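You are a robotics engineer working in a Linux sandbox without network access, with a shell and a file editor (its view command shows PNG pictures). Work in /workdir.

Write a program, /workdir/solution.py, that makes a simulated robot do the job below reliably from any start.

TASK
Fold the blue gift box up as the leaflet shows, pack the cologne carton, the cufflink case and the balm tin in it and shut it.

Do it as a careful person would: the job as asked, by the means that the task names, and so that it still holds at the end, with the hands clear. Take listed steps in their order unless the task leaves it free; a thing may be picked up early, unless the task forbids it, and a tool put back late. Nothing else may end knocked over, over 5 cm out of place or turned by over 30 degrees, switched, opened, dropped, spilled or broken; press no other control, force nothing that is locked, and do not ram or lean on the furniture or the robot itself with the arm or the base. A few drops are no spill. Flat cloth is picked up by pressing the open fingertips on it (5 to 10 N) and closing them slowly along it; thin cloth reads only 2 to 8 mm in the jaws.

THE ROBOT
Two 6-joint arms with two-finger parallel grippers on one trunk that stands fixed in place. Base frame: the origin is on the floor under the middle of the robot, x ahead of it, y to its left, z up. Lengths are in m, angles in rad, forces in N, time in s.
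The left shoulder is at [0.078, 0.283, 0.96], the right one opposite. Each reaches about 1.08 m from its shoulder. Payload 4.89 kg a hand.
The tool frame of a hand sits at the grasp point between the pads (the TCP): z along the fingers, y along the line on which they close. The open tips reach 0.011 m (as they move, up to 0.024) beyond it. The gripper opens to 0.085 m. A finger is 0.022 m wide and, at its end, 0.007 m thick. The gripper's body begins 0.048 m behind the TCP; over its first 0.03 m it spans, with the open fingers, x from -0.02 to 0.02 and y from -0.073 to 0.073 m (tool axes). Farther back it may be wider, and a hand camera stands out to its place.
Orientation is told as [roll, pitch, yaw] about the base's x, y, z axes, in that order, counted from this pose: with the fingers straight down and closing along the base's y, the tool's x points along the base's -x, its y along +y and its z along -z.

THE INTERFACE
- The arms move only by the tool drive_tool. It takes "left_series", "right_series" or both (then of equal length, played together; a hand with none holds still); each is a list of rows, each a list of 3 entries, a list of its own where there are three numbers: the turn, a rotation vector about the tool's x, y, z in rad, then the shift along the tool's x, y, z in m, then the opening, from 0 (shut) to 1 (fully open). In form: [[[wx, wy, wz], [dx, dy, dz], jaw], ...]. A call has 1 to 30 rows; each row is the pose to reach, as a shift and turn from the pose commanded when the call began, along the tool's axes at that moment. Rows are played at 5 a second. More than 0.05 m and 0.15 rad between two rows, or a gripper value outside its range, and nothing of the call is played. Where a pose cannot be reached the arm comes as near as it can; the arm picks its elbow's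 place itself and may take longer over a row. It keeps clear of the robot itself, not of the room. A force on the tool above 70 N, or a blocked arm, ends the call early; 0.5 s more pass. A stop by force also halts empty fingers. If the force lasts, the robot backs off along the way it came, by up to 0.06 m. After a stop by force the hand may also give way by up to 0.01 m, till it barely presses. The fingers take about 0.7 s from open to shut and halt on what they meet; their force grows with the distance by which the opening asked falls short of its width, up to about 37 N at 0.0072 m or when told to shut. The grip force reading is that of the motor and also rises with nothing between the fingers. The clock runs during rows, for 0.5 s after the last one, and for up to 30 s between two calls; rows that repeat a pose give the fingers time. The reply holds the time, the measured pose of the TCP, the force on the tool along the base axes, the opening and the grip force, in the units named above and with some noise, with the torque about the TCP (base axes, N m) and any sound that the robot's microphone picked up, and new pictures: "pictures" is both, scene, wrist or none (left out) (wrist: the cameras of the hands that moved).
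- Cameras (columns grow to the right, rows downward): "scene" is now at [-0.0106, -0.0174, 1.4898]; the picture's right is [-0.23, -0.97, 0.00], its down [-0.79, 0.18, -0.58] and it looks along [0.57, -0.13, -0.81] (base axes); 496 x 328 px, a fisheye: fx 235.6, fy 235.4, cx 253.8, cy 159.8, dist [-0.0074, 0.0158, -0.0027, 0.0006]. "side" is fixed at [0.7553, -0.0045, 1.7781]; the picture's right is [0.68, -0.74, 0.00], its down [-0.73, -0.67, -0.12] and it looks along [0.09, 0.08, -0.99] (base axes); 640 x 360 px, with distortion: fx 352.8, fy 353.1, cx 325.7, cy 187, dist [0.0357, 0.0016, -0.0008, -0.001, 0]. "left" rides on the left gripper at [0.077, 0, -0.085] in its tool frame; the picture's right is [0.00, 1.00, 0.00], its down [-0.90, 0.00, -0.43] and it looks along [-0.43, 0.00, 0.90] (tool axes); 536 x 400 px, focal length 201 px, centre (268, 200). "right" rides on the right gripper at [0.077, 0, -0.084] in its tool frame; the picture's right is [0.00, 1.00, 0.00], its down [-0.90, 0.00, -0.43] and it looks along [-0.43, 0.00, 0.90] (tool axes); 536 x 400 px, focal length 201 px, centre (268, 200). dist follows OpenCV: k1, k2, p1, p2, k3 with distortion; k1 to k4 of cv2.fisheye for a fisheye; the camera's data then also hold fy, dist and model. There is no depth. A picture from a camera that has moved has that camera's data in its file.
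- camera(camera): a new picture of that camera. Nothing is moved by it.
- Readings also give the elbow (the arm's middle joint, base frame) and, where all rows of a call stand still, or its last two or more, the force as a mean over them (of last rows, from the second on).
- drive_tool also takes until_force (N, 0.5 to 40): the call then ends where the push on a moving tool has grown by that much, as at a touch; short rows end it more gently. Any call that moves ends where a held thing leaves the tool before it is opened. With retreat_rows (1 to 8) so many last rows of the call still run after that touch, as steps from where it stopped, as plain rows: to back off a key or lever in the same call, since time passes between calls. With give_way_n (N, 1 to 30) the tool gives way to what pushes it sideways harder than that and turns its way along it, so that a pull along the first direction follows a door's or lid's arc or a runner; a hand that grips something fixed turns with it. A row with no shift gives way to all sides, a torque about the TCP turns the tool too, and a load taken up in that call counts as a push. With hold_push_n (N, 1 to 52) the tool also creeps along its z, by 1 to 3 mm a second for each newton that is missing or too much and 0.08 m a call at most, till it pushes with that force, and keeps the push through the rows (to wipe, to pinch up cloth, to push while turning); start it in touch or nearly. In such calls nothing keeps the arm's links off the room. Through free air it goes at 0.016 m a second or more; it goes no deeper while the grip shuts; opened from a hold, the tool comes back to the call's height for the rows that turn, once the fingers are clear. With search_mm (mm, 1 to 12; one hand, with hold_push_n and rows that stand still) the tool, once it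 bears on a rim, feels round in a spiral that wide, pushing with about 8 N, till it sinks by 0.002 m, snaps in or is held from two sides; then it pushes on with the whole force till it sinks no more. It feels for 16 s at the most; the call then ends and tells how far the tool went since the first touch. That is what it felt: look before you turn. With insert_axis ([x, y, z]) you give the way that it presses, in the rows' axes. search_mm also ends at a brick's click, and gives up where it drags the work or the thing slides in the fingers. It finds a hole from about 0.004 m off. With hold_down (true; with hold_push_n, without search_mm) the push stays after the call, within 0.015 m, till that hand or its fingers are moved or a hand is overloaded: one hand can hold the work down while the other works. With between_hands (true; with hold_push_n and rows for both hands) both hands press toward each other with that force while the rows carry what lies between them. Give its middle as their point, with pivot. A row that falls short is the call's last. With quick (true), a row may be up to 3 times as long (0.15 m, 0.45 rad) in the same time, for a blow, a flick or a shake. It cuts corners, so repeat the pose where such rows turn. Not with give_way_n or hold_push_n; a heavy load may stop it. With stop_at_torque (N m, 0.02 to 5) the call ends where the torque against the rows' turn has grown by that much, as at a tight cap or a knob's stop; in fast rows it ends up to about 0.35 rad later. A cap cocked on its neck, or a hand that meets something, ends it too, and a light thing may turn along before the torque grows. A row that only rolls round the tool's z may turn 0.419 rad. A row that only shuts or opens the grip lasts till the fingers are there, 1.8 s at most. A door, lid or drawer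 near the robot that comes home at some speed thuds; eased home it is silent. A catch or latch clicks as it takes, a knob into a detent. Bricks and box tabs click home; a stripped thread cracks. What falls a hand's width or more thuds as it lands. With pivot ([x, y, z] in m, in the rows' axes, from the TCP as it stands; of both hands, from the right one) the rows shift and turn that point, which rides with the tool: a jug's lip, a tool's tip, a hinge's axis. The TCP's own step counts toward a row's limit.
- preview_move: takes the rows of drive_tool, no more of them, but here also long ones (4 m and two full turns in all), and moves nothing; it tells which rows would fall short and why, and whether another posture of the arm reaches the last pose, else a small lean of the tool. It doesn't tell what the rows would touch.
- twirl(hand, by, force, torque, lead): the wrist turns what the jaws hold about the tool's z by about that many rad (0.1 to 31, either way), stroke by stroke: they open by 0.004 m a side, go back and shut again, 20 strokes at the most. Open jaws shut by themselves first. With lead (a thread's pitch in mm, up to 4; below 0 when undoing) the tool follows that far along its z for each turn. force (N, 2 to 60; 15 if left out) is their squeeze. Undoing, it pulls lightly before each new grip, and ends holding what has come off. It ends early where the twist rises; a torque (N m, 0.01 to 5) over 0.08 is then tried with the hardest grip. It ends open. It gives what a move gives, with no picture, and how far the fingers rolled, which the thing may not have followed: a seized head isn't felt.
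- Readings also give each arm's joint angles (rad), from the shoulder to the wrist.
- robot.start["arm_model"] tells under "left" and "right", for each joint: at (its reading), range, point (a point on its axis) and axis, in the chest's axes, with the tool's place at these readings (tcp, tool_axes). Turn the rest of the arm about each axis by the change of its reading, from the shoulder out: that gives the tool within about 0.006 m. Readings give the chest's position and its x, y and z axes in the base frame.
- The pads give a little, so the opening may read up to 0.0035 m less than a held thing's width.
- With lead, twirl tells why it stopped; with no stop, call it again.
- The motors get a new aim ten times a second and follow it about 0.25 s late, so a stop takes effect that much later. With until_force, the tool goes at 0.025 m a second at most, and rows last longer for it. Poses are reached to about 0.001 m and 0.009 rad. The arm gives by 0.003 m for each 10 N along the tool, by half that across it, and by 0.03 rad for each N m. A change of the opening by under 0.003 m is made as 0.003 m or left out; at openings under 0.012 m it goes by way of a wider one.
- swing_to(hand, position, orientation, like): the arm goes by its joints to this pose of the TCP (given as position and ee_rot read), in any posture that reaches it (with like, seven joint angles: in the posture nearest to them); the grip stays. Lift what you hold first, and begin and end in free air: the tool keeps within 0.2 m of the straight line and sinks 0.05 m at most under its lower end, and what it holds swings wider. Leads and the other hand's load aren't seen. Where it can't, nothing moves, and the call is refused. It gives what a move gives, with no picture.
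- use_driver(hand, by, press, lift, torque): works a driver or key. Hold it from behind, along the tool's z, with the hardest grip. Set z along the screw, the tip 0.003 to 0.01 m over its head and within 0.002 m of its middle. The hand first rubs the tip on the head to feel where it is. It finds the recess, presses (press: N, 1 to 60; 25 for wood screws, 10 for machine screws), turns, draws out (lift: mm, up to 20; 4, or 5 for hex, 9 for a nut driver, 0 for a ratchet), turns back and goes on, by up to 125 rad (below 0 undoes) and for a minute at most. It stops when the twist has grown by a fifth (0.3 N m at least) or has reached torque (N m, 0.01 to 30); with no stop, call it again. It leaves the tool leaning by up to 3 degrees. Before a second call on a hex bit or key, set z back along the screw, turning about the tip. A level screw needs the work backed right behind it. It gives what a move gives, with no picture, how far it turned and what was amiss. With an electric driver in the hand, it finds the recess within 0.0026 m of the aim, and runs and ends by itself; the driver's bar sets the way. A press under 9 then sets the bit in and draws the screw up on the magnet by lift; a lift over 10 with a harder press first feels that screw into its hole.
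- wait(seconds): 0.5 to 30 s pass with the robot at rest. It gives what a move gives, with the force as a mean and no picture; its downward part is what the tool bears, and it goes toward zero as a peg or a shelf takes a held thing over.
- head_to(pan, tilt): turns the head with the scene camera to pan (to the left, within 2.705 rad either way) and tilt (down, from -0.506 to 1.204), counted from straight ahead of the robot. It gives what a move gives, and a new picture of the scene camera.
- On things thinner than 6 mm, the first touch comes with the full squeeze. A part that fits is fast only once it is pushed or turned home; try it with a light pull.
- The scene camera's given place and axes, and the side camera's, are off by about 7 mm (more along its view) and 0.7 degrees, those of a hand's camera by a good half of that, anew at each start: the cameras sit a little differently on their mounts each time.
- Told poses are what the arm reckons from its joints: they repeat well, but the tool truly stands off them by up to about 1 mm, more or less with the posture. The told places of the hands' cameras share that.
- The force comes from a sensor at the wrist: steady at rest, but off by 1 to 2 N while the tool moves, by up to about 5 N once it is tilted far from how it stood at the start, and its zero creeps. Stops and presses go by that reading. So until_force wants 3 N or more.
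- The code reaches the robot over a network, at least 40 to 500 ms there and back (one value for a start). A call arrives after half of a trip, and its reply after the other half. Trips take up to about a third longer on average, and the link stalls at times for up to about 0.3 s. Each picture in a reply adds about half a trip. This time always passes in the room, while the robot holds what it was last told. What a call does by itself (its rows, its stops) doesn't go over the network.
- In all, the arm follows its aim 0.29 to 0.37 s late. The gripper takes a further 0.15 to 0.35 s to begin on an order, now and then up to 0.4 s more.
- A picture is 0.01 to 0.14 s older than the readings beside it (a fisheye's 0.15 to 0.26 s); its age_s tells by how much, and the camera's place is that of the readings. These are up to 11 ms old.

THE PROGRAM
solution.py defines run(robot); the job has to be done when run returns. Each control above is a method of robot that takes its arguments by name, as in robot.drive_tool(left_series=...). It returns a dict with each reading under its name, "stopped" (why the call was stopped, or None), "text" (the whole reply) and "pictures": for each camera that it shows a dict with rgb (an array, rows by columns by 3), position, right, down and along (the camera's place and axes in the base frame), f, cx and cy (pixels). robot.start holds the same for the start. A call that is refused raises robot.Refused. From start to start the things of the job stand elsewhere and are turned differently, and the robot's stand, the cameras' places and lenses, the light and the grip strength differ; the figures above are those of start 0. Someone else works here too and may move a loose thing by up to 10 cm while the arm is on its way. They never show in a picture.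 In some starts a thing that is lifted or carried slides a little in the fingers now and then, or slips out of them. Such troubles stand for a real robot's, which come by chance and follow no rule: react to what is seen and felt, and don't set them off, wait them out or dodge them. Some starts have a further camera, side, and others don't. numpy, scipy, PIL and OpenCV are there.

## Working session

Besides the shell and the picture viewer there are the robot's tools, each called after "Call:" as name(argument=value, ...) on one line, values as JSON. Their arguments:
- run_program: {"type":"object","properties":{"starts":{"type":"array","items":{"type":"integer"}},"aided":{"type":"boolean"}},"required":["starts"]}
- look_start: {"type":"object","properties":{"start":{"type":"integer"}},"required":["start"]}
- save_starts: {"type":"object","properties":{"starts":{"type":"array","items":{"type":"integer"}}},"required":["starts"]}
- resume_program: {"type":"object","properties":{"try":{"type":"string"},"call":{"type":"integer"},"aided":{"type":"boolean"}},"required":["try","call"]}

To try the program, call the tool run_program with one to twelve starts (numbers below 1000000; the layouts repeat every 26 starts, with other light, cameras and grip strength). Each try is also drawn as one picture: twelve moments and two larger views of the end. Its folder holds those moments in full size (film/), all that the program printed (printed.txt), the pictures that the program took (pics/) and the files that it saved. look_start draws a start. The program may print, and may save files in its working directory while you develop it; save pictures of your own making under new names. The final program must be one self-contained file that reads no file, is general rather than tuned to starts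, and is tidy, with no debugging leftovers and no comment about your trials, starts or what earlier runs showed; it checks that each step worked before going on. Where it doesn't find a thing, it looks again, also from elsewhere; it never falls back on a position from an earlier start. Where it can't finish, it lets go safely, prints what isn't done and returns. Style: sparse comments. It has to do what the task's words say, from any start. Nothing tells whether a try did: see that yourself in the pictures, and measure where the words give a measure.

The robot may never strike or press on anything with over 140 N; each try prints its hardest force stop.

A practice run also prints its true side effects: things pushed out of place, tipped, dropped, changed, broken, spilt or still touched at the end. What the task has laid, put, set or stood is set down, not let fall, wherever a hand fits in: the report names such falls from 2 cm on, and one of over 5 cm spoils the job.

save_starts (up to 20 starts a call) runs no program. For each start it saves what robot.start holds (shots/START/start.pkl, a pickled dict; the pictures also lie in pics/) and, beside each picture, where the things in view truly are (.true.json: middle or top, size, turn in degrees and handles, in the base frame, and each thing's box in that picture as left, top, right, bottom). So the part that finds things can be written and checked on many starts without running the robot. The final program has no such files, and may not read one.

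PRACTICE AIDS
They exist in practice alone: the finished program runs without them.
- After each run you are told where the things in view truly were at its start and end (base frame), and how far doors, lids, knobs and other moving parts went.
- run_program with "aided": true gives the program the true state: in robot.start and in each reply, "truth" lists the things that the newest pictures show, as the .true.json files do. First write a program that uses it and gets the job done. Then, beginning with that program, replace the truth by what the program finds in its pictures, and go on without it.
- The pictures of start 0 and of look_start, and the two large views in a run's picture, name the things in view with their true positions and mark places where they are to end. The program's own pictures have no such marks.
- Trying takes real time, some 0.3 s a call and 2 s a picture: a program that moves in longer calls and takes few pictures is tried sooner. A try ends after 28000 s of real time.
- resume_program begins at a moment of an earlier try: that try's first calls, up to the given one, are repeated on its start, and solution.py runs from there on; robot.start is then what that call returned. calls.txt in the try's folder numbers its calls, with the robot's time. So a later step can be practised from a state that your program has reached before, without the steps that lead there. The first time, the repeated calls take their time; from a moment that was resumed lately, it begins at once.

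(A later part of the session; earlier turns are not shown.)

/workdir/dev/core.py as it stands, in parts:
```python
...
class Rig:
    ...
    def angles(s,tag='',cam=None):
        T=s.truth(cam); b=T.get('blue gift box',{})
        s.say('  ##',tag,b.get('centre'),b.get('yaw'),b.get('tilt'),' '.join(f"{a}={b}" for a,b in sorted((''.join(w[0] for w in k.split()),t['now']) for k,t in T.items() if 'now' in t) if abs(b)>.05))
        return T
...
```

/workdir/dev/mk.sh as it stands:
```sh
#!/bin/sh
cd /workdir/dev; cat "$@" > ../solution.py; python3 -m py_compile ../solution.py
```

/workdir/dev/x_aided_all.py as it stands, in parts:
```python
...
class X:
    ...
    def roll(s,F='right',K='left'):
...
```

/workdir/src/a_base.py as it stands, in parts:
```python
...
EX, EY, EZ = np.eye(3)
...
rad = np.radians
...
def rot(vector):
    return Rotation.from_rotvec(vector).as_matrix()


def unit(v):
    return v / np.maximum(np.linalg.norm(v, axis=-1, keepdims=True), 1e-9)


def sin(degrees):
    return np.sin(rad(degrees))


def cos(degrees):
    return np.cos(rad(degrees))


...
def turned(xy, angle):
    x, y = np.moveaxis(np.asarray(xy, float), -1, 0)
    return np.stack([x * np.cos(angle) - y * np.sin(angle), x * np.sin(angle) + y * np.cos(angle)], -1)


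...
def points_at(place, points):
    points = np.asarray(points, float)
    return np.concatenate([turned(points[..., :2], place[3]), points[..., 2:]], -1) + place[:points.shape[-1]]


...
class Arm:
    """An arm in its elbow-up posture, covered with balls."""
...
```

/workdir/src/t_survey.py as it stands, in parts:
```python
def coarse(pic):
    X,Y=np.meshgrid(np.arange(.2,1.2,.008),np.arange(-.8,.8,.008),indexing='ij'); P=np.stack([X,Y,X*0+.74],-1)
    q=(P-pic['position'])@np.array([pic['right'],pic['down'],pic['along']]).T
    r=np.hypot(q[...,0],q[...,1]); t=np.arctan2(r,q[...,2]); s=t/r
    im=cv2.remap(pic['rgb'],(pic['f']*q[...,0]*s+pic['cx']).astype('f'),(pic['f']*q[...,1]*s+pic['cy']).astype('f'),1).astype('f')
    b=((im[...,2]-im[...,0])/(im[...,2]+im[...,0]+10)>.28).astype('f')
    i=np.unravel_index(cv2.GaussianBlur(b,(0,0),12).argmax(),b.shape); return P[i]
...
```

View /workdir/v/a.png

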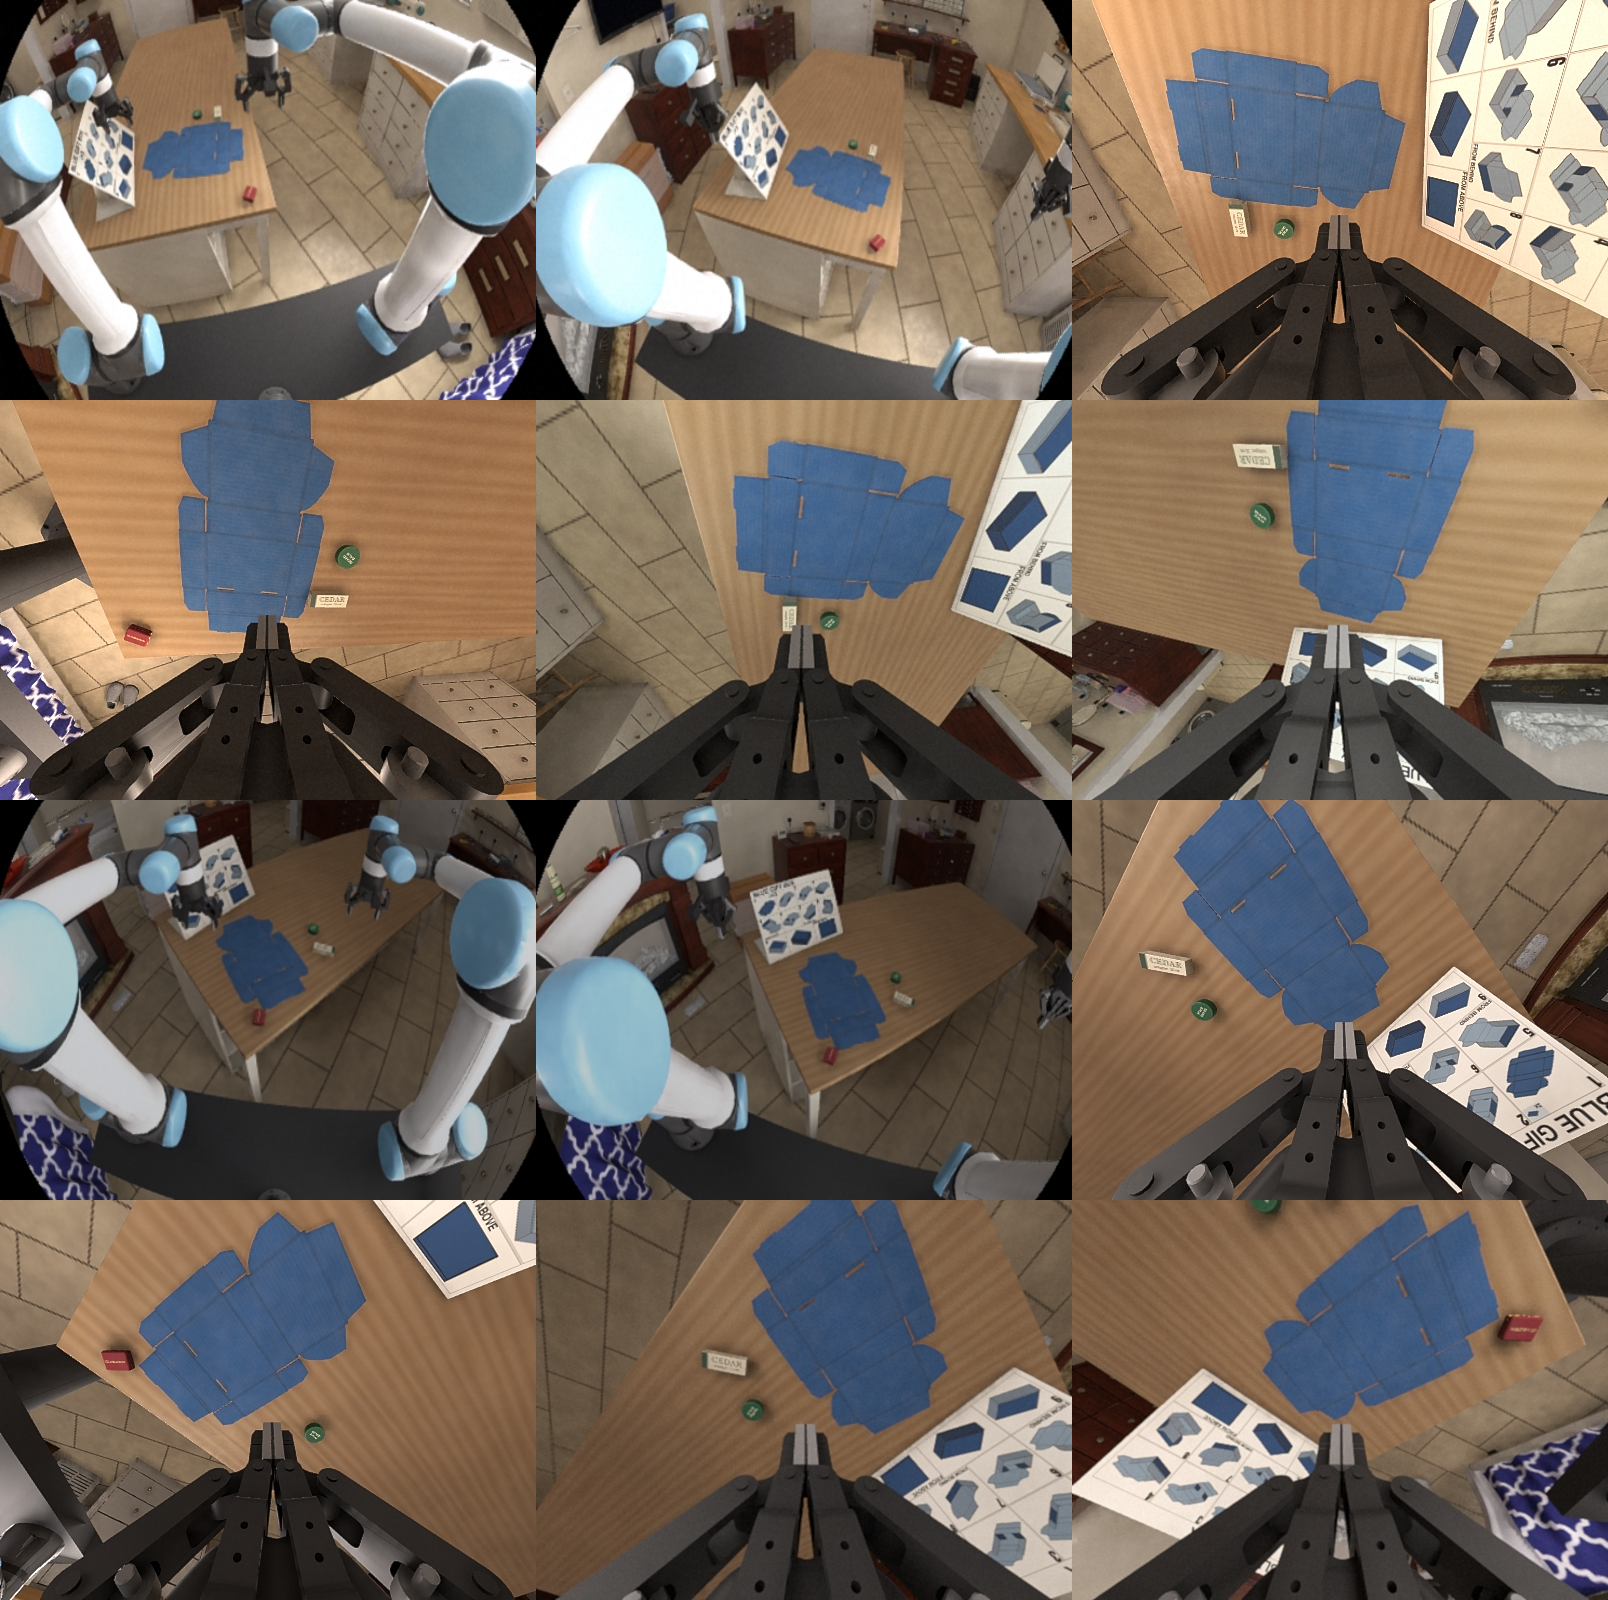

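View /workdir/v/lay.png

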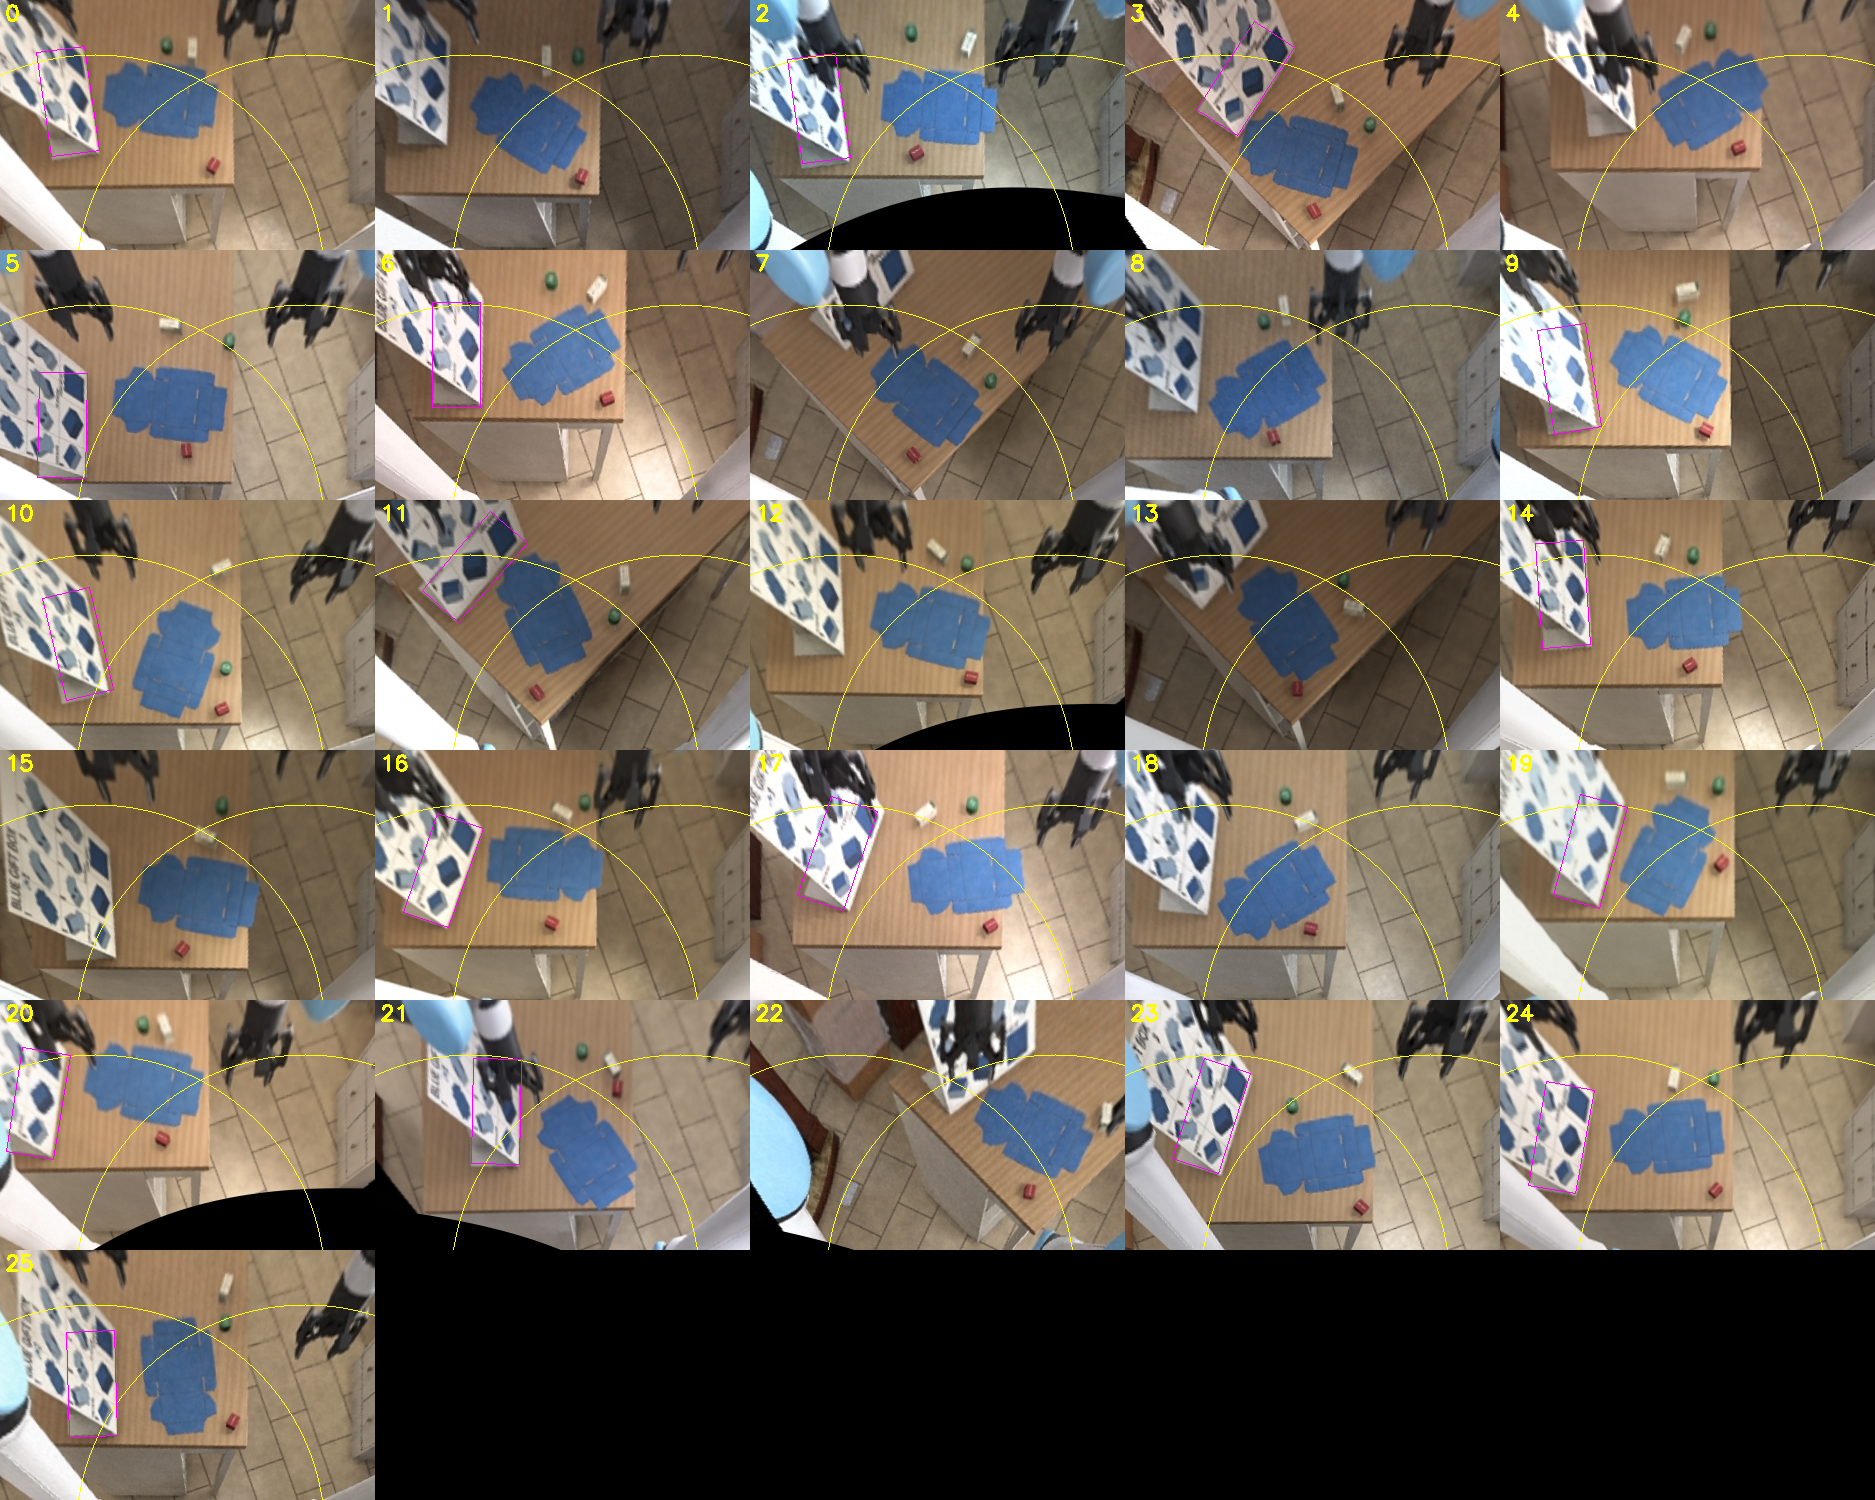

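```bash
cd /workdir && cat dev/sheet.py | head -30; ls shots/0 shots/0/pics; python3 - <<'E'
import json,pickle,glob
t=json.load(open(glob.glob('shots/0/pics/*scene*.true.json')[0]))
T=t['things'] if isinstance(t,dict) else t
for x in T:
    if not x['name'].startswith('blue gift box ') : print(x)
print([x for x in T if x['name'].endswith('flap')])
s=pickle.load(open('shots/0/start.pkl','rb')); print({k:v for k,v in s['pictures']['scene'].items() if k!='rgb'})
E
```

```text
import pickle,json,glob,numpy as np,cv2
def proj(c,P):
    q=(P-np.array(c['position']))@np.array([c['right'],c['down'],c['along']]).T
    x,y=q[...,0]/q[...,2],q[...,1]/q[...,2]; r=np.hypot(x,y)+1e-9; d=c.get('dist')
    if c.get('model')=='fisheye':
        t=np.arctan(r); s=t*(1+d[0]*t**2+d[1]*t**4+d[2]*t**6+d[3]*t**8)/r
    elif d is not None: s=1+d[0]*r**2+d[1]*r**4
    else: s=1
    return np.stack([c['f']*x*s+c['cx'],c.get('fy',c['f'])*y*s+c['cy']],-1)
X,Y=np.meshgrid(np.arange(1.2,.2,-.004),np.arange(.8,-.7,-.004),indexing='ij'); P=np.stack([X,Y,X*0+.74],-1)
ims=[]
for n in range(26):
    st=pickle.load(open(f'shots/{n}/start.pkl','rb')); c=st['pictures']['scene']
    if n==0: print({k:v for k,v in c.items() if k!='rgb'})
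    uv=proj(c,P).astype('f'); im=cv2.remap(c['rgb'],uv[...,0],uv[...,1],1)[...,::-1].copy()
    px=lambda x,y:(int((.8-y)/.004),int((1.2-x)/.004))
    for y in(.42,-.42): cv2.circle(im,px(.06,y),230,(0,255,255),1)
    T={}
    for f in glob.glob(f'shots/{n}/pics/*.true.json'):
        d=json.load(open(f)); d=d['things'] if isinstance(d,dict) else d
        T.update({t['name']:t for t in d})
    l=T.get('gift box leaflet')
    if l:
        b=cv2.boxPoints(((l['centre'][0],l['centre'][1]),l['size'][:2],l['yaw'])); cv2.polylines(im,[np.array([px(*p) for p in b])],True,(255,0,255))
    b=T['blue gift box']; print(n,b['centre'][:2],b['yaw'],l and (l['centre'][:2],l['yaw']),[T[k]['centre'][:2] for k in('cologne carton','cufflink case','balm tin')])
    cv2.putText(im,str(n),(5,20),0,.7,(0,255,255),2); ims.append(im)
ims+=[ims[0]*0]*4
cv2.imwrite('v/lay.png',np.vstack([np.hstack(ims[i:i+5]) for i in range(0,30,5)]))
shots/0:
pics
start.pkl

shots/0/pics:
000_left.json
000_left.png
000_left.true.json
000_right.json
000_right.png
000_right.true.json
000_scene.json
000_scene.png
000_scene.true.json
000_side.json
000_side.png
000_side.true.json
{'name': 'blue gift box', 'centre': [0.809, 0.103, 0.741], 'size': [0.183, 0.128, 0.003], 'yaw': -8.0, 'tilt': 0, 'foot_top_z': [0.74, 0.743], 'box': [172, 106, 203, 138]}
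{'name': 'cologne carton', 'centre': [0.99, 0.021, 0.751], 'size': [0.088, 0.032, 0.023], 'yaw': -3.0, 'tilt': 0, 'foot_top_z': [0.74, 0.763], 'box': [198, 86, 206, 101]}
{'name': 'cufflink case', 'centre': [0.535, -0.058, 0.751], 'size': [0.05, 0.04, 0.022], 'yaw': -31.0, 'tilt': 0, 'foot_top_z': [0.74, 0.762], 'box': [224, 152, 238, 166]}
{'name': 'balm tin', 'centre': [1.02, 0.122, 0.75], 'size': [0.049, 0.049, 0.02], 'yaw': 142.0, 'tilt': 0, 'foot_top_z': [0.74, 0.76], 'box': [177, 89, 187, 99]}
{'name': 'gift box leaflet', 'centre': [0.794, 0.528, 0.873], 'size': [0.42, 0.193, 0.265], 'yaw': 8.0, 'tilt': 0, 'foot_top_z': [0.74, 1.005], 'box': [63, 74, 130, 184]}
[{'name': 'blue gift box lid flap', 'centre': [0.844, 0.358, 0.741], 'handles': [[0.846, 0.373, 0.741]], 'moves': 'turns', 'axis': [0.99, -0.14, 0.0], 'pivot': [0.841, 0.336, 0.741], 'now': -0.0, 'shut_open': [90.0, 0.0], 'box': [131, 115, 145, 140]}]
{'position': array([-0.0106, -0.0174,  1.4898]), 'right': array([-0.225 , -0.9744,  0.    ]), 'down': array([-0.7923,  0.1829, -0.5821]), 'along': array([ 0.5671, -0.1309, -0.8131]), 'f': 235.6, 'cx': 253.8, 'cy': 159.8, 'fy': 235.4, 'dist': array([-0.0074,  0.0158, -0.0027,  0.0006]), 'model': 'fisheye', 'age_s': 0.226}
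```

```bash
cd /workdir && cat > dev/data.py <<'E'
import pickle,json,glob,numpy as np
def truth(n):
    T={}
    for f in glob.glob(f'/workdir/shots/{n}/pics/*.true.json'):
        d=json.load(open(f)); d=d['things'] if isinstance(d,dict) else d
        T.update({t['name'].replace('blue gift box ',''):t for t in d})
    return T
def box_place(T):
    a=np.mean([np.arctan2(T[k]['axis'][1],T[k]['axis'][0]) for k in['lid flap'] if k in T]) if 0 else 0
    ref={'left lid wing':(-.1065,.1791),'lid flap':(0,.257),'lid':(0,.1763),'inner wall':(0,-.1502),'right lid wing':(.1065,.1791),'left front ear':(-.1182,-.09),'right front ear':(.1182,-.09),'left back ear':(-.1182,.09),'right back ear':(.1182,.09),'blue gift box':(0,0)}
    ks=[k for k in ref if k in T]
    A=np.array([ref[k] for k in ks]); B=np.array([T[k]['centre'][:2] for k in ks])
    za=(A-A.mean(0))@[1,1j]; zb=(B-B.mean(0))@[1,1j]; yaw=np.angle((zb*za.conj()).sum())
    c=B.mean(0)@[1,1j]-np.exp(1j*yaw)*(A.mean(0)@[1,1j])
    return np.array([c.real,c.imag,.74,yaw])
def start(n): return pickle.load(open(f'/workdir/shots/{n}/start.pkl','rb'))
def proj(c,P):
    q=(P-np.array(c['position']))@np.array([c['right'],c['down'],c['along']]).T
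    x,y=q[...,0]/q[...,2],q[...,1]/q[...,2]; r=np.hypot(x,y)+1e-9; d=c.get('dist')
    if c.get('model')=='fisheye':
        t=np.arctan(r); s=t*(1+d[0]*t**2+d[1]*t**4+d[2]*t**6+d[3]*t**8)/r
    else: s=1
    return np.stack([c['f']*x*s+c['cx'],c.get('fy',c['f'])*y*s+c['cy']],-1)
E
python3 - <<'E'
import sys; sys.path.insert(0,'dev')
from data import *
import cv2
np.set_printoptions(precision=2,suppress=True,linewidth=200)
tiles=[]
for s in (0,13,17,22):
    T=truth(s); P=box_place(T)
    v=pickle.load(open(f'runs/027_start{s}/views.pkl','rb'))
    row=[]
    for n,p,_ in v[1:]:
        im=p['rgb'].astype('f')+8; L=np.log(im); ch=np.stack([L[...,0]-L[...,1],L[...,1]-L[...,2],L[...,1]],-1)
        def med(c,r):
            pts=np.array(c)+np.c_[np.random.uniform(-r,r,(200,2)),np.zeros(200)]
            uv=proj(p,pts).round().astype(int); ok=(uv>=0).all(1)&(uv<im.shape[1::-1]).all(1)
            return np.median(ch[uv[ok,1],uv[ok,0]],0) if ok.any() else np.zeros(3)*np.nan
        w=med(P[:3]+[np.cos(P[3])*-.19,np.sin(P[3])*-.19,0],.02)
        print(s,n[0],w,*[med(c,r)-w for c,r in[(P[:3],.04)]+[(np.r_[T[k]['centre'][:2],.762],.012) for k in('cologne carton','cufflink case','balm tin')]])
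        if n!='scene' and len(row)<9:
          for k in('cologne carton','cufflink case','balm tin'):
            u=proj(p,np.array(T[k]['centre'])); row.append(cv2.resize(cv2.getRectSubPix(p['rgb'],(70,70),tuple(map(float,u))),(140,140),interpolation=cv2.INTER_NEAREST))
    tiles.append(np.hstack(row))
cv2.imwrite('v/a.png',np.vstack(tiles)[...,::-1])
E
```

```text
0 s [0.22 0.3  5.04] [-0.54 -0.61 -0.32] [-0.11 -0.14  0.2 ] [ 0.46 -0.26 -0.53] [-0.22 -0.02 -0.21]
0 l [0.29 0.36 5.09] [-0.54 -0.6  -0.33] [-0.18 -0.16  0.34] [nan nan nan] [-0.43  0.   -0.37]
0 l [0.29 0.37 5.03] [-0.54 -0.61 -0.3 ] [-0.15 -0.15  0.31] [ 0.48 -0.19 -0.55] [-0.46 -0.   -0.32]
0 r [0.2  0.31 4.97] [-0.55 -0.62 -0.28] [-0.15 -0.16  0.28] [nan nan nan] [-0.37 -0.07 -0.12]
0 r [0.2  0.3  5.04] [-0.55 -0.61 -0.28] [-0.15 -0.16  0.28] [nan nan nan] [-0.39 -0.05 -0.18]
13 s [0.24 0.3  4.48] [-0.59 -0.63 -0.2 ] [-0.19 -0.17  0.43] [ 0.49 -0.27 -0.57] [-0.55 -0.02 -0.17]
13 l [0.26 0.3  4.84] [-0.57 -0.61 -0.24] [-0.17 -0.15  0.48] [nan nan nan] [-0.51  0.01 -0.26]
13 l [0.27 0.3  4.87] [-0.57 -0.61 -0.24] [-0.16 -0.23 -0.31] [ 0.53 -0.28 -0.63] [-0.45 -0.02 -0.2 ]
13 r [0.26 0.3  4.64] [-0.58 -0.63 -0.17] [-0.17 -0.17  0.5 ] [nan nan nan] [-0.39 -0.08  0.05]
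13 r [0.25 0.3  4.79] [-0.57 -0.63 -0.19] [nan nan nan] [ 0.52 -0.32 -0.61] [-0.69  0.01 -0.29]
17 s [0.21 0.19 5.21] [-0.55 -0.53 -0.16] [-0.19 -0.14  0.34] [ 0.46 -0.22 -0.63] [-0.35  0.03 -0.15]
17 l [0.19 0.19 4.9 ] [-0.57 -0.57  0.03] [-0.19 -0.13  0.6 ] [ 0.52 -0.31 -0.39] [-0.43 -0.04  0.12]
17 l [0.19 0.19 5.09] [-0.57 -0.56 -0.06] [-0.19 -0.17  0.48] [ 0.51 -0.27 -0.58] [-0.46 -0.04  0.01]
17 r [0.19 0.19 5.14] [-0.57 -0.56  0.01] [-0.19 -0.17  0.43] [ 0.51 -0.31 -0.43] [-0.39 -0.    0.11]
17 r [0.19 0.19 5.1 ] [-0.57 -0.56 -0.  ] [-0.19 -0.17  0.46] [ 0.5  -0.28 -0.48] [-0.46 -0.    0.02]
22 s [0.19 0.26 5.01] [-0.54 -0.61 -0.26] [-0.03 -0.03 -0.38] [ 0.49 -0.25 -0.73] [-0.37  0.04 -0.34]
22 l [0.2  0.25 5.04] [-0.53 -0.58 -0.29] [-0.15 -0.14  0.38] [nan nan nan] [-0.4  -0.05  0.05]
22 l [0.2  0.24 4.92] [-0.53 -0.57 -0.28] [-0.16 -0.14  0.41] [ 0.55 -0.28 -0.72] [-0.12 -0.21 -0.69]
22 r [0.18 0.29 4.99] [-0.54 -0.61 -0.27] [-0.17 -0.18  0.51] [nan nan nan] [-0.48 -0.02 -0.15]
22 r [0.18 0.29 5.02] [-0.54 -0.61 -0.28] [nan nan nan] [ 0.58 -0.32 -0.8 ] [nan nan nan]
```

View /workdir/v/a.png

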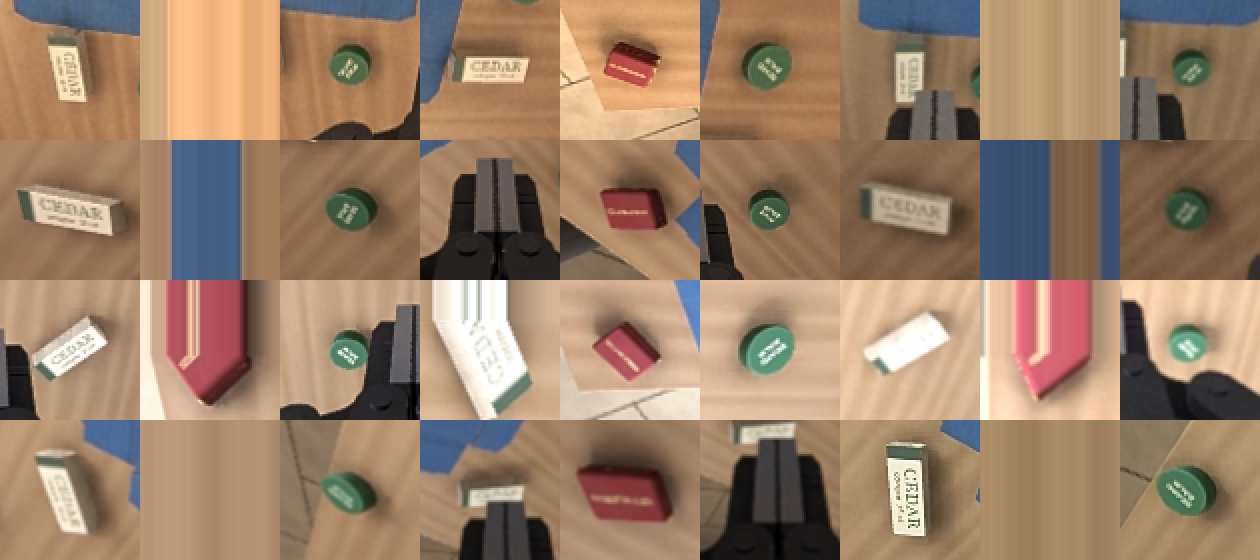

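```bash
cd /workdir
cat > src/b_box.py <<'E'


CARD = .003
HINGE = CARD / 2
SIDE_X, WALL_Y, EAR_Y, WING_X, LID_Y, FLAP_Y = .0914, .064, .0606, .087, .1171, .2349


def rectangle(x0, x1, y0, y1):
    return [(x0, y0), (x1, y0), (x1, y1), (x0, y1)]


def blank_panels():
    """For each panel: its parent, a point of its crease, its way out from there and its outline, in mm."""
    panels = {
        'base': (None, (0, 64), (0, -1), rectangle(-91.4, 91.4, -64, 64)),
        'front': ('base', (0, -64), (0, -1), rectangle(-93, 93, -117.2, -64)),
        'top': ('front', (0, -117.2), (0, -1), rectangle(-89, 89, -124, -117.2)),
        'inner': ('top', (0, -124), (0, -1), rectangle(-86, 86, -174.5, -124)),
        'back': ('base', (0, 64), (0, 1), rectangle(-91.5, 91.5, 64, 117.1)),
        'lid': ('back', (0, 117.1), (0, 1), rectangle(-88, 88, 117.1, 234.9)),
        'flap': ('lid', (0, 234.9), (0, 1), [(-82, 234.9), (82, 234.9), (71, 279), (-71, 279)])}
    ear = np.array([(95, 60.6), (142.5, 60.6), (142.5, 101), (132.5, 121), (95, 121)])
    wing = np.array([(87, 124.5), (95, 126), (104, 130.5), (114, 141), (123, 156), (131.5, 173), (131.5, 211),
                     (87, 228)])
    for s in (-1, 1):
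        panels['side', s] = ('base', (s * 91.4, 0), (s, 0), rectangle(s * 91.4, s * 145, -60.8, 60.8))
        panels['wing', s] = ('lid', (s * 87, 0), (s, 0), wing * [s, 1])
        for end in (-1, 1):
            panels['ear', s, end] = (('side', s), (0, end * 60.6), (0, end), ear * [s, end])
    return panels


def prism(outline, height, corners=8):
    outline = [np.array(p, float) for p in outline]
    while len(outline) < corners:
        k = np.argmax(np.linalg.norm(np.roll(outline, -1, 0) - outline, axis=1))
        outline.insert(k + 1, (outline[k] + outline[(k + 1) % len(outline)]) / 2)
    return np.array([[(*p, z) for p in outline] for z in (0, height)])


class Thing:
    """Convex prisms at a place. Its paint is what its colour map reads on their sides and on their faces."""
    paint = (1, 1)

    def __init__(self, name, colour, prisms):
        self.name, self.colour, self.own = name, colour, np.array(prisms)
        self.place = None
        self.angles = {}

    def shape(self, angles):
        return self.own

    def prisms(self, place=None, angles=None):
        return points_at(self.place if place is None else place, self.shape({**self.angles, **(angles or {})}))

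    def cloud(self, place=None, angles=None, spacing=.012):
        """Points all over the upper faces and round the lower outlines."""
        points = []
        for low, high in self.prisms(place, angles):
            middle = high.mean(0)
            rings = int(np.linalg.norm(high - middle, axis=1).max() / spacing) + 2
            for ring in [low] + [middle + (high - middle) * share for share in np.linspace(0, 1, rings)]:
                for a, b in zip(ring, np.roll(ring, -1, 0)):
                    points.append(np.linspace(a, b, int(np.linalg.norm(b - a) / spacing) + 1, endpoint=False))
        return np.vstack(points)


class Box(Thing):
    """Angles are in degrees from flat; that of the base lifts it about its back crease."""
    PANELS = blank_panels()
    paint = (0, 1)

    def __init__(self):
        super().__init__('box', 'blue', [prism(np.array(p[3]) / 1000, CARD) for p in self.PANELS.values()])
        self.angles = dict.fromkeys(self.PANELS, 0.)

    def shape(self, angles):
        axes = np.array([(way[1], -way[0], 0) for _, _, way, _ in self.PANELS.values()])
        turns = rot(axes * rad([angles[name] for name in self.PANELS])[:, None])
        frames, prisms = {None: (np.eye(3), np.zeros(3))}, []
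        for (name, (parent, crease, _, _)), own, turn in zip(self.PANELS.items(), self.own, turns):
            crease = np.array([crease[0] / 1000, crease[1] / 1000, HINGE])
            above, shift = frames[parent]
            frames[name] = above @ turn, shift + above @ (crease - turn @ crease)
            prisms.append(own @ frames[name][0].T + frames[name][1])
        return np.array(prisms)

    def parts(self, names):
        """Marks these panels and all that hangs on them."""
        marked = {None: False}
        for name, (parent, *_) in self.PANELS.items():
            marked[name] = name in names or marked[parent]
        return np.array([marked[name] for name in self.PANELS])


class Gift(Thing):
    """Lies with its length along its own x; the jaws take it across."""

    def __init__(self, name, colour, size, paint=(1, 1), round_=False):
        self.round, self.paint = round_, paint
        super().__init__(name, colour, [])
        self.lay(size)

    def lay(self, size):
        self.size = self.length, self.width, self.height = size
        outline = (turned([self.width / 2, 0], np.arange(16) * np.pi / 8) if self.round
                   else rectangle(-self.length / 2, self.length / 2, -self.width / 2, self.width / 2))
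        self.own = prism(outline, self.height, 4)[None]


class Leaflet(Thing):
    """A sheet that leans back along its own y from its foot at the origin."""
    WIDTH, DEPTH, HEIGHT = .42, .193, .265
    paint = (0, 1)

    def __init__(self):
        sheet = prism(rectangle(-self.WIDTH / 2, self.WIDTH / 2, 0, np.hypot(self.DEPTH, self.HEIGHT)), .001, 4)
        super().__init__('leaflet', 'white', [sheet @ rot(EX * np.arctan2(self.HEIGHT, self.DEPTH)).T])


def cast(prisms, origin, rays):
    """For each ray: how far it goes, which prism it meets, and whether on a face (1), a side (0) or not (-1)."""
    far, which, kind = np.full(len(rays), np.inf), np.full(len(rays), -1), np.full(len(rays), -1)
    for index, (low, high) in enumerate(prisms):
        middle = (low + high).mean(0) / 2
        size, distance = np.linalg.norm(high - middle, axis=1).max(), np.linalg.norm(middle - origin)
        near = np.flatnonzero(rays @ (middle - origin) > np.sqrt(max(0, distance ** 2 - size ** 2)) - 1e-3)
        up = unit(high[0] - low[0])
        normals = np.vstack([-up, up, unit(np.cross(np.roll(low, -1, 0) - low, up))])
        anchors = np.vstack([low[0], high[0], low])
        normals *= np.sign(((anchors - middle) * normals).sum(1))[:, None]
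        slope = rays[near] @ normals.T + 1e-12
        reach = ((anchors - origin) * normals).sum(1) / slope
        entry = np.where(slope < 0, reach, 0)
        first = entry.max(1)
        hit = (first < np.where(slope > 0, reach, np.inf).min(1)) & (first < far[near])
        far[near[hit]], which[near[hit]], kind[near[hit]] = first[hit], index, entry[hit].argmax(1) < 2
    return far, which, kind
E
cat > src/c_see.py <<'E'


def ramp(value, low, high):
    return np.clip((value - low) / (high - low), 0, 1)


def sample(image, pixels, outside=0.):
    flat = np.nan_to_num(pixels).astype(np.float32).reshape(-1, 2)
    padded = np.resize(flat, (len(flat) // 512 + 1, 512, 2))
    values = cv2.remap(image, padded, None, cv2.INTER_LINEAR, borderValue=outside)
    return values.reshape(-1)[:len(flat)].reshape(pixels.shape[:-1])


def grid_about(centre, half, cell):
    """Level points, with y growing by rows and x by columns."""
    steps = np.arange(-round(half / cell), round(half / cell) + 1) * cell
    x, y = np.meshgrid(steps, steps)
    return np.stack([x, y, 0 * x], -1) + centre[:3]


class Camera:
    """What has been learnt of a camera: the error of its mount and how it sees the table's colour."""

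    def __init__(self):
        self.mount = np.zeros(6)
        self.wood = np.array([.22, .28])


class View:
    def __init__(self, camera, picture, poses):
        self.camera, self.picture = camera, picture
        self.told_axes = np.array([picture[k] for k in ('right', 'down', 'along')]).T
        self.told_axes = Rotation.from_matrix(self.told_axes).as_matrix()
        self.focal = np.array([picture['f'], picture.get('fy', picture['f'])])
        self.centre = np.array([picture['cx'], picture['cy']])
        self.off_axis = np.linspace(0, 1.45, 600)
        self.radius = np.tan(self.off_axis)
        if picture.get('model') == 'fisheye':
            self.radius = self.off_axis * np.polyval(np.r_[np.array(picture['dist'])[::-1], 1], self.off_axis ** 2)
        self.logs = np.log(picture['rgb'].astype(np.float32) + 8)
        self.maps = {}
        height, width = self.logs.shape[:2]
        self.coarse_rays = self.rays(np.stack(np.meshgrid(np.arange(1.5, width, 4), np.arange(1.5, height, 4)), -1))
        self.clear = np.ones((height, width), np.float32)
        for hand in HANDS:
            to_ball = Arm(hand, poses[hand]).balls[0] - self.position
            square = (to_ball ** 2).sum(1) - (Arm.RADII * 1.15) ** 2
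            self.hide((self.coarse_rays @ to_ball[square > 0].T > np.sqrt(square[square > 0])).any(-1))

    def hide(self, coarse):
        mask = cv2.dilate(coarse.reshape(self.coarse_rays.shape[:2]).astype(np.float32), np.ones((3, 3)))
        self.clear *= 1 - cv2.resize(mask, self.clear.shape[::-1], interpolation=cv2.INTER_NEAREST)

    def hide_behind(self, thing):
        self.hide(cast(thing.prisms(), self.position, self.coarse_rays.reshape(-1, 3))[2] >= 0)

    @property
    def position(self):
        return self.picture['position'] + self.told_axes @ self.camera.mount[:3]

    @property
    def axes(self):
        return self.told_axes @ rot(self.camera.mount[3:])

    def project(self, points):
        q = (points - self.position) @ self.axes
        angle = np.arctan2(np.hypot(q[..., 0], q[..., 1]), q[..., 2])
        return unit(q[..., :2]) * np.interp(angle, self.off_axis, self.radius, right=99)[..., None] * self.focal \
            + self.centre

    def rays(self, pixels):
        q = (pixels - self.centre) / self.focal
        angle = np.interp(np.linalg.norm(q, axis=-1), self.radius, self.off_axis)[..., None]
        return np.concatenate([unit(q) * np.sin(angle), np.cos(angle)], -1) @ self.axes.T

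    def sees(self, pixels):
        return sample(self.clear, pixels) > .99

    def learn_colours(self, blue_points):
        pixels = self.project(blue_points)
        pixels = pixels[self.sees(pixels)]
        if len(pixels) > 50:
            r, g, b = (sample(self.logs[..., k], pixels) for k in range(3))
            self.camera.wood = np.array([np.median(r - g) + .56, np.median(g - b) + .6])
            self.maps.clear()

    def map(self, colour):
        """About 1 on that colour and 0 on the table."""
        if not self.maps:
            r, g, b = np.moveaxis(self.logs, -1, 0)
            warm, yellow = r - g - self.camera.wood[0], g - b - self.camera.wood[1]
            blue = -(warm + yellow) / 1.16
            around = cv2.medianBlur(self.picture['rgb'][::4, ::4, 1].copy(), 21).astype(np.float32)
            bright = g - np.log(cv2.resize(around, g.shape[::-1]) + 8)
            tint = warm - yellow
            pale = ramp(blue, .08, .22) * ramp(blue, .75, .55) * ramp(abs(tint), .3, .18)
            self.maps = {
                'blue': blue, 'red': ramp(tint, .05, .65), 'green': ramp(-tint, .03, .42),
                'cream': np.maximum(pale * ramp(bright, -.05, .25), .6 * ramp(-tint, .1, .25)),
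                'white': ramp(blue, .1, .35) * ramp(g, np.median(g) - .7, np.median(g) - .3),
                'wood': ramp(abs(blue), .13, .07) * ramp(abs(tint), .14, .08)}
            self.maps = {name: image.astype(np.float32) for name, image in self.maps.items()}
        return self.maps[colour]
E
cat > dev/ld.py <<'E'
import sys,time,os; sys.path.insert(0,'/workdir/dev')
from data import *
for f in sorted(os.listdir('/workdir/src')):
    if f[0] in 'abcdef' and f.endswith('.py'): exec(compile(open('/workdir/src/'+f).read(),f,'exec'))
np.set_printoptions(precision=1,suppress=True,linewidth=200)
def survey(s):
    f=sorted(glob.glob(f'/workdir/runs/*_start{s}/views.pkl'))[-1]
    cams={k:Camera() for k in('scene','left','right')}
    return [View(cams[n],p,q) for n,p,q in pickle.load(open(f,'rb'))]
def show(rows,name='a'):
    def rgb(i):
        if i.ndim==2: i=np.repeat((i.clip(0,1)*255).astype('u1')[...,None],3,2)
        return i
    rows=[np.hstack([rgb(i) for i in r]) for r in rows]; w=max(r.shape[1] for r in rows)
    cv2.imwrite(f'/workdir/v/{name}.png',np.vstack([np.pad(r,((0,0),(0,w-r.shape[1]),(0,0))) for r in rows])[...,::-1])
E
python3 - <<'E'
exec(open('dev/ld.py').read())
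rows=[]
for s in (0,17):
    V=survey(s); P=box_place(truth(s)); b=Box(); b.place=P
    for v in V: v.learn_colours(b.cloud())
    for v in (V[1],V[2],V[5]):
        rs=lambda i:cv2.resize(i,(360,270),interpolation=cv2.INTER_AREA)
        im=v.picture['rgb'].copy(); im[v.clear<.5,0]=255
        rows.append([rs(im)]+[rs(v.map(c)) for c in('cream','white','wood')])
show(rows)
E
```

```text
(no output)
```

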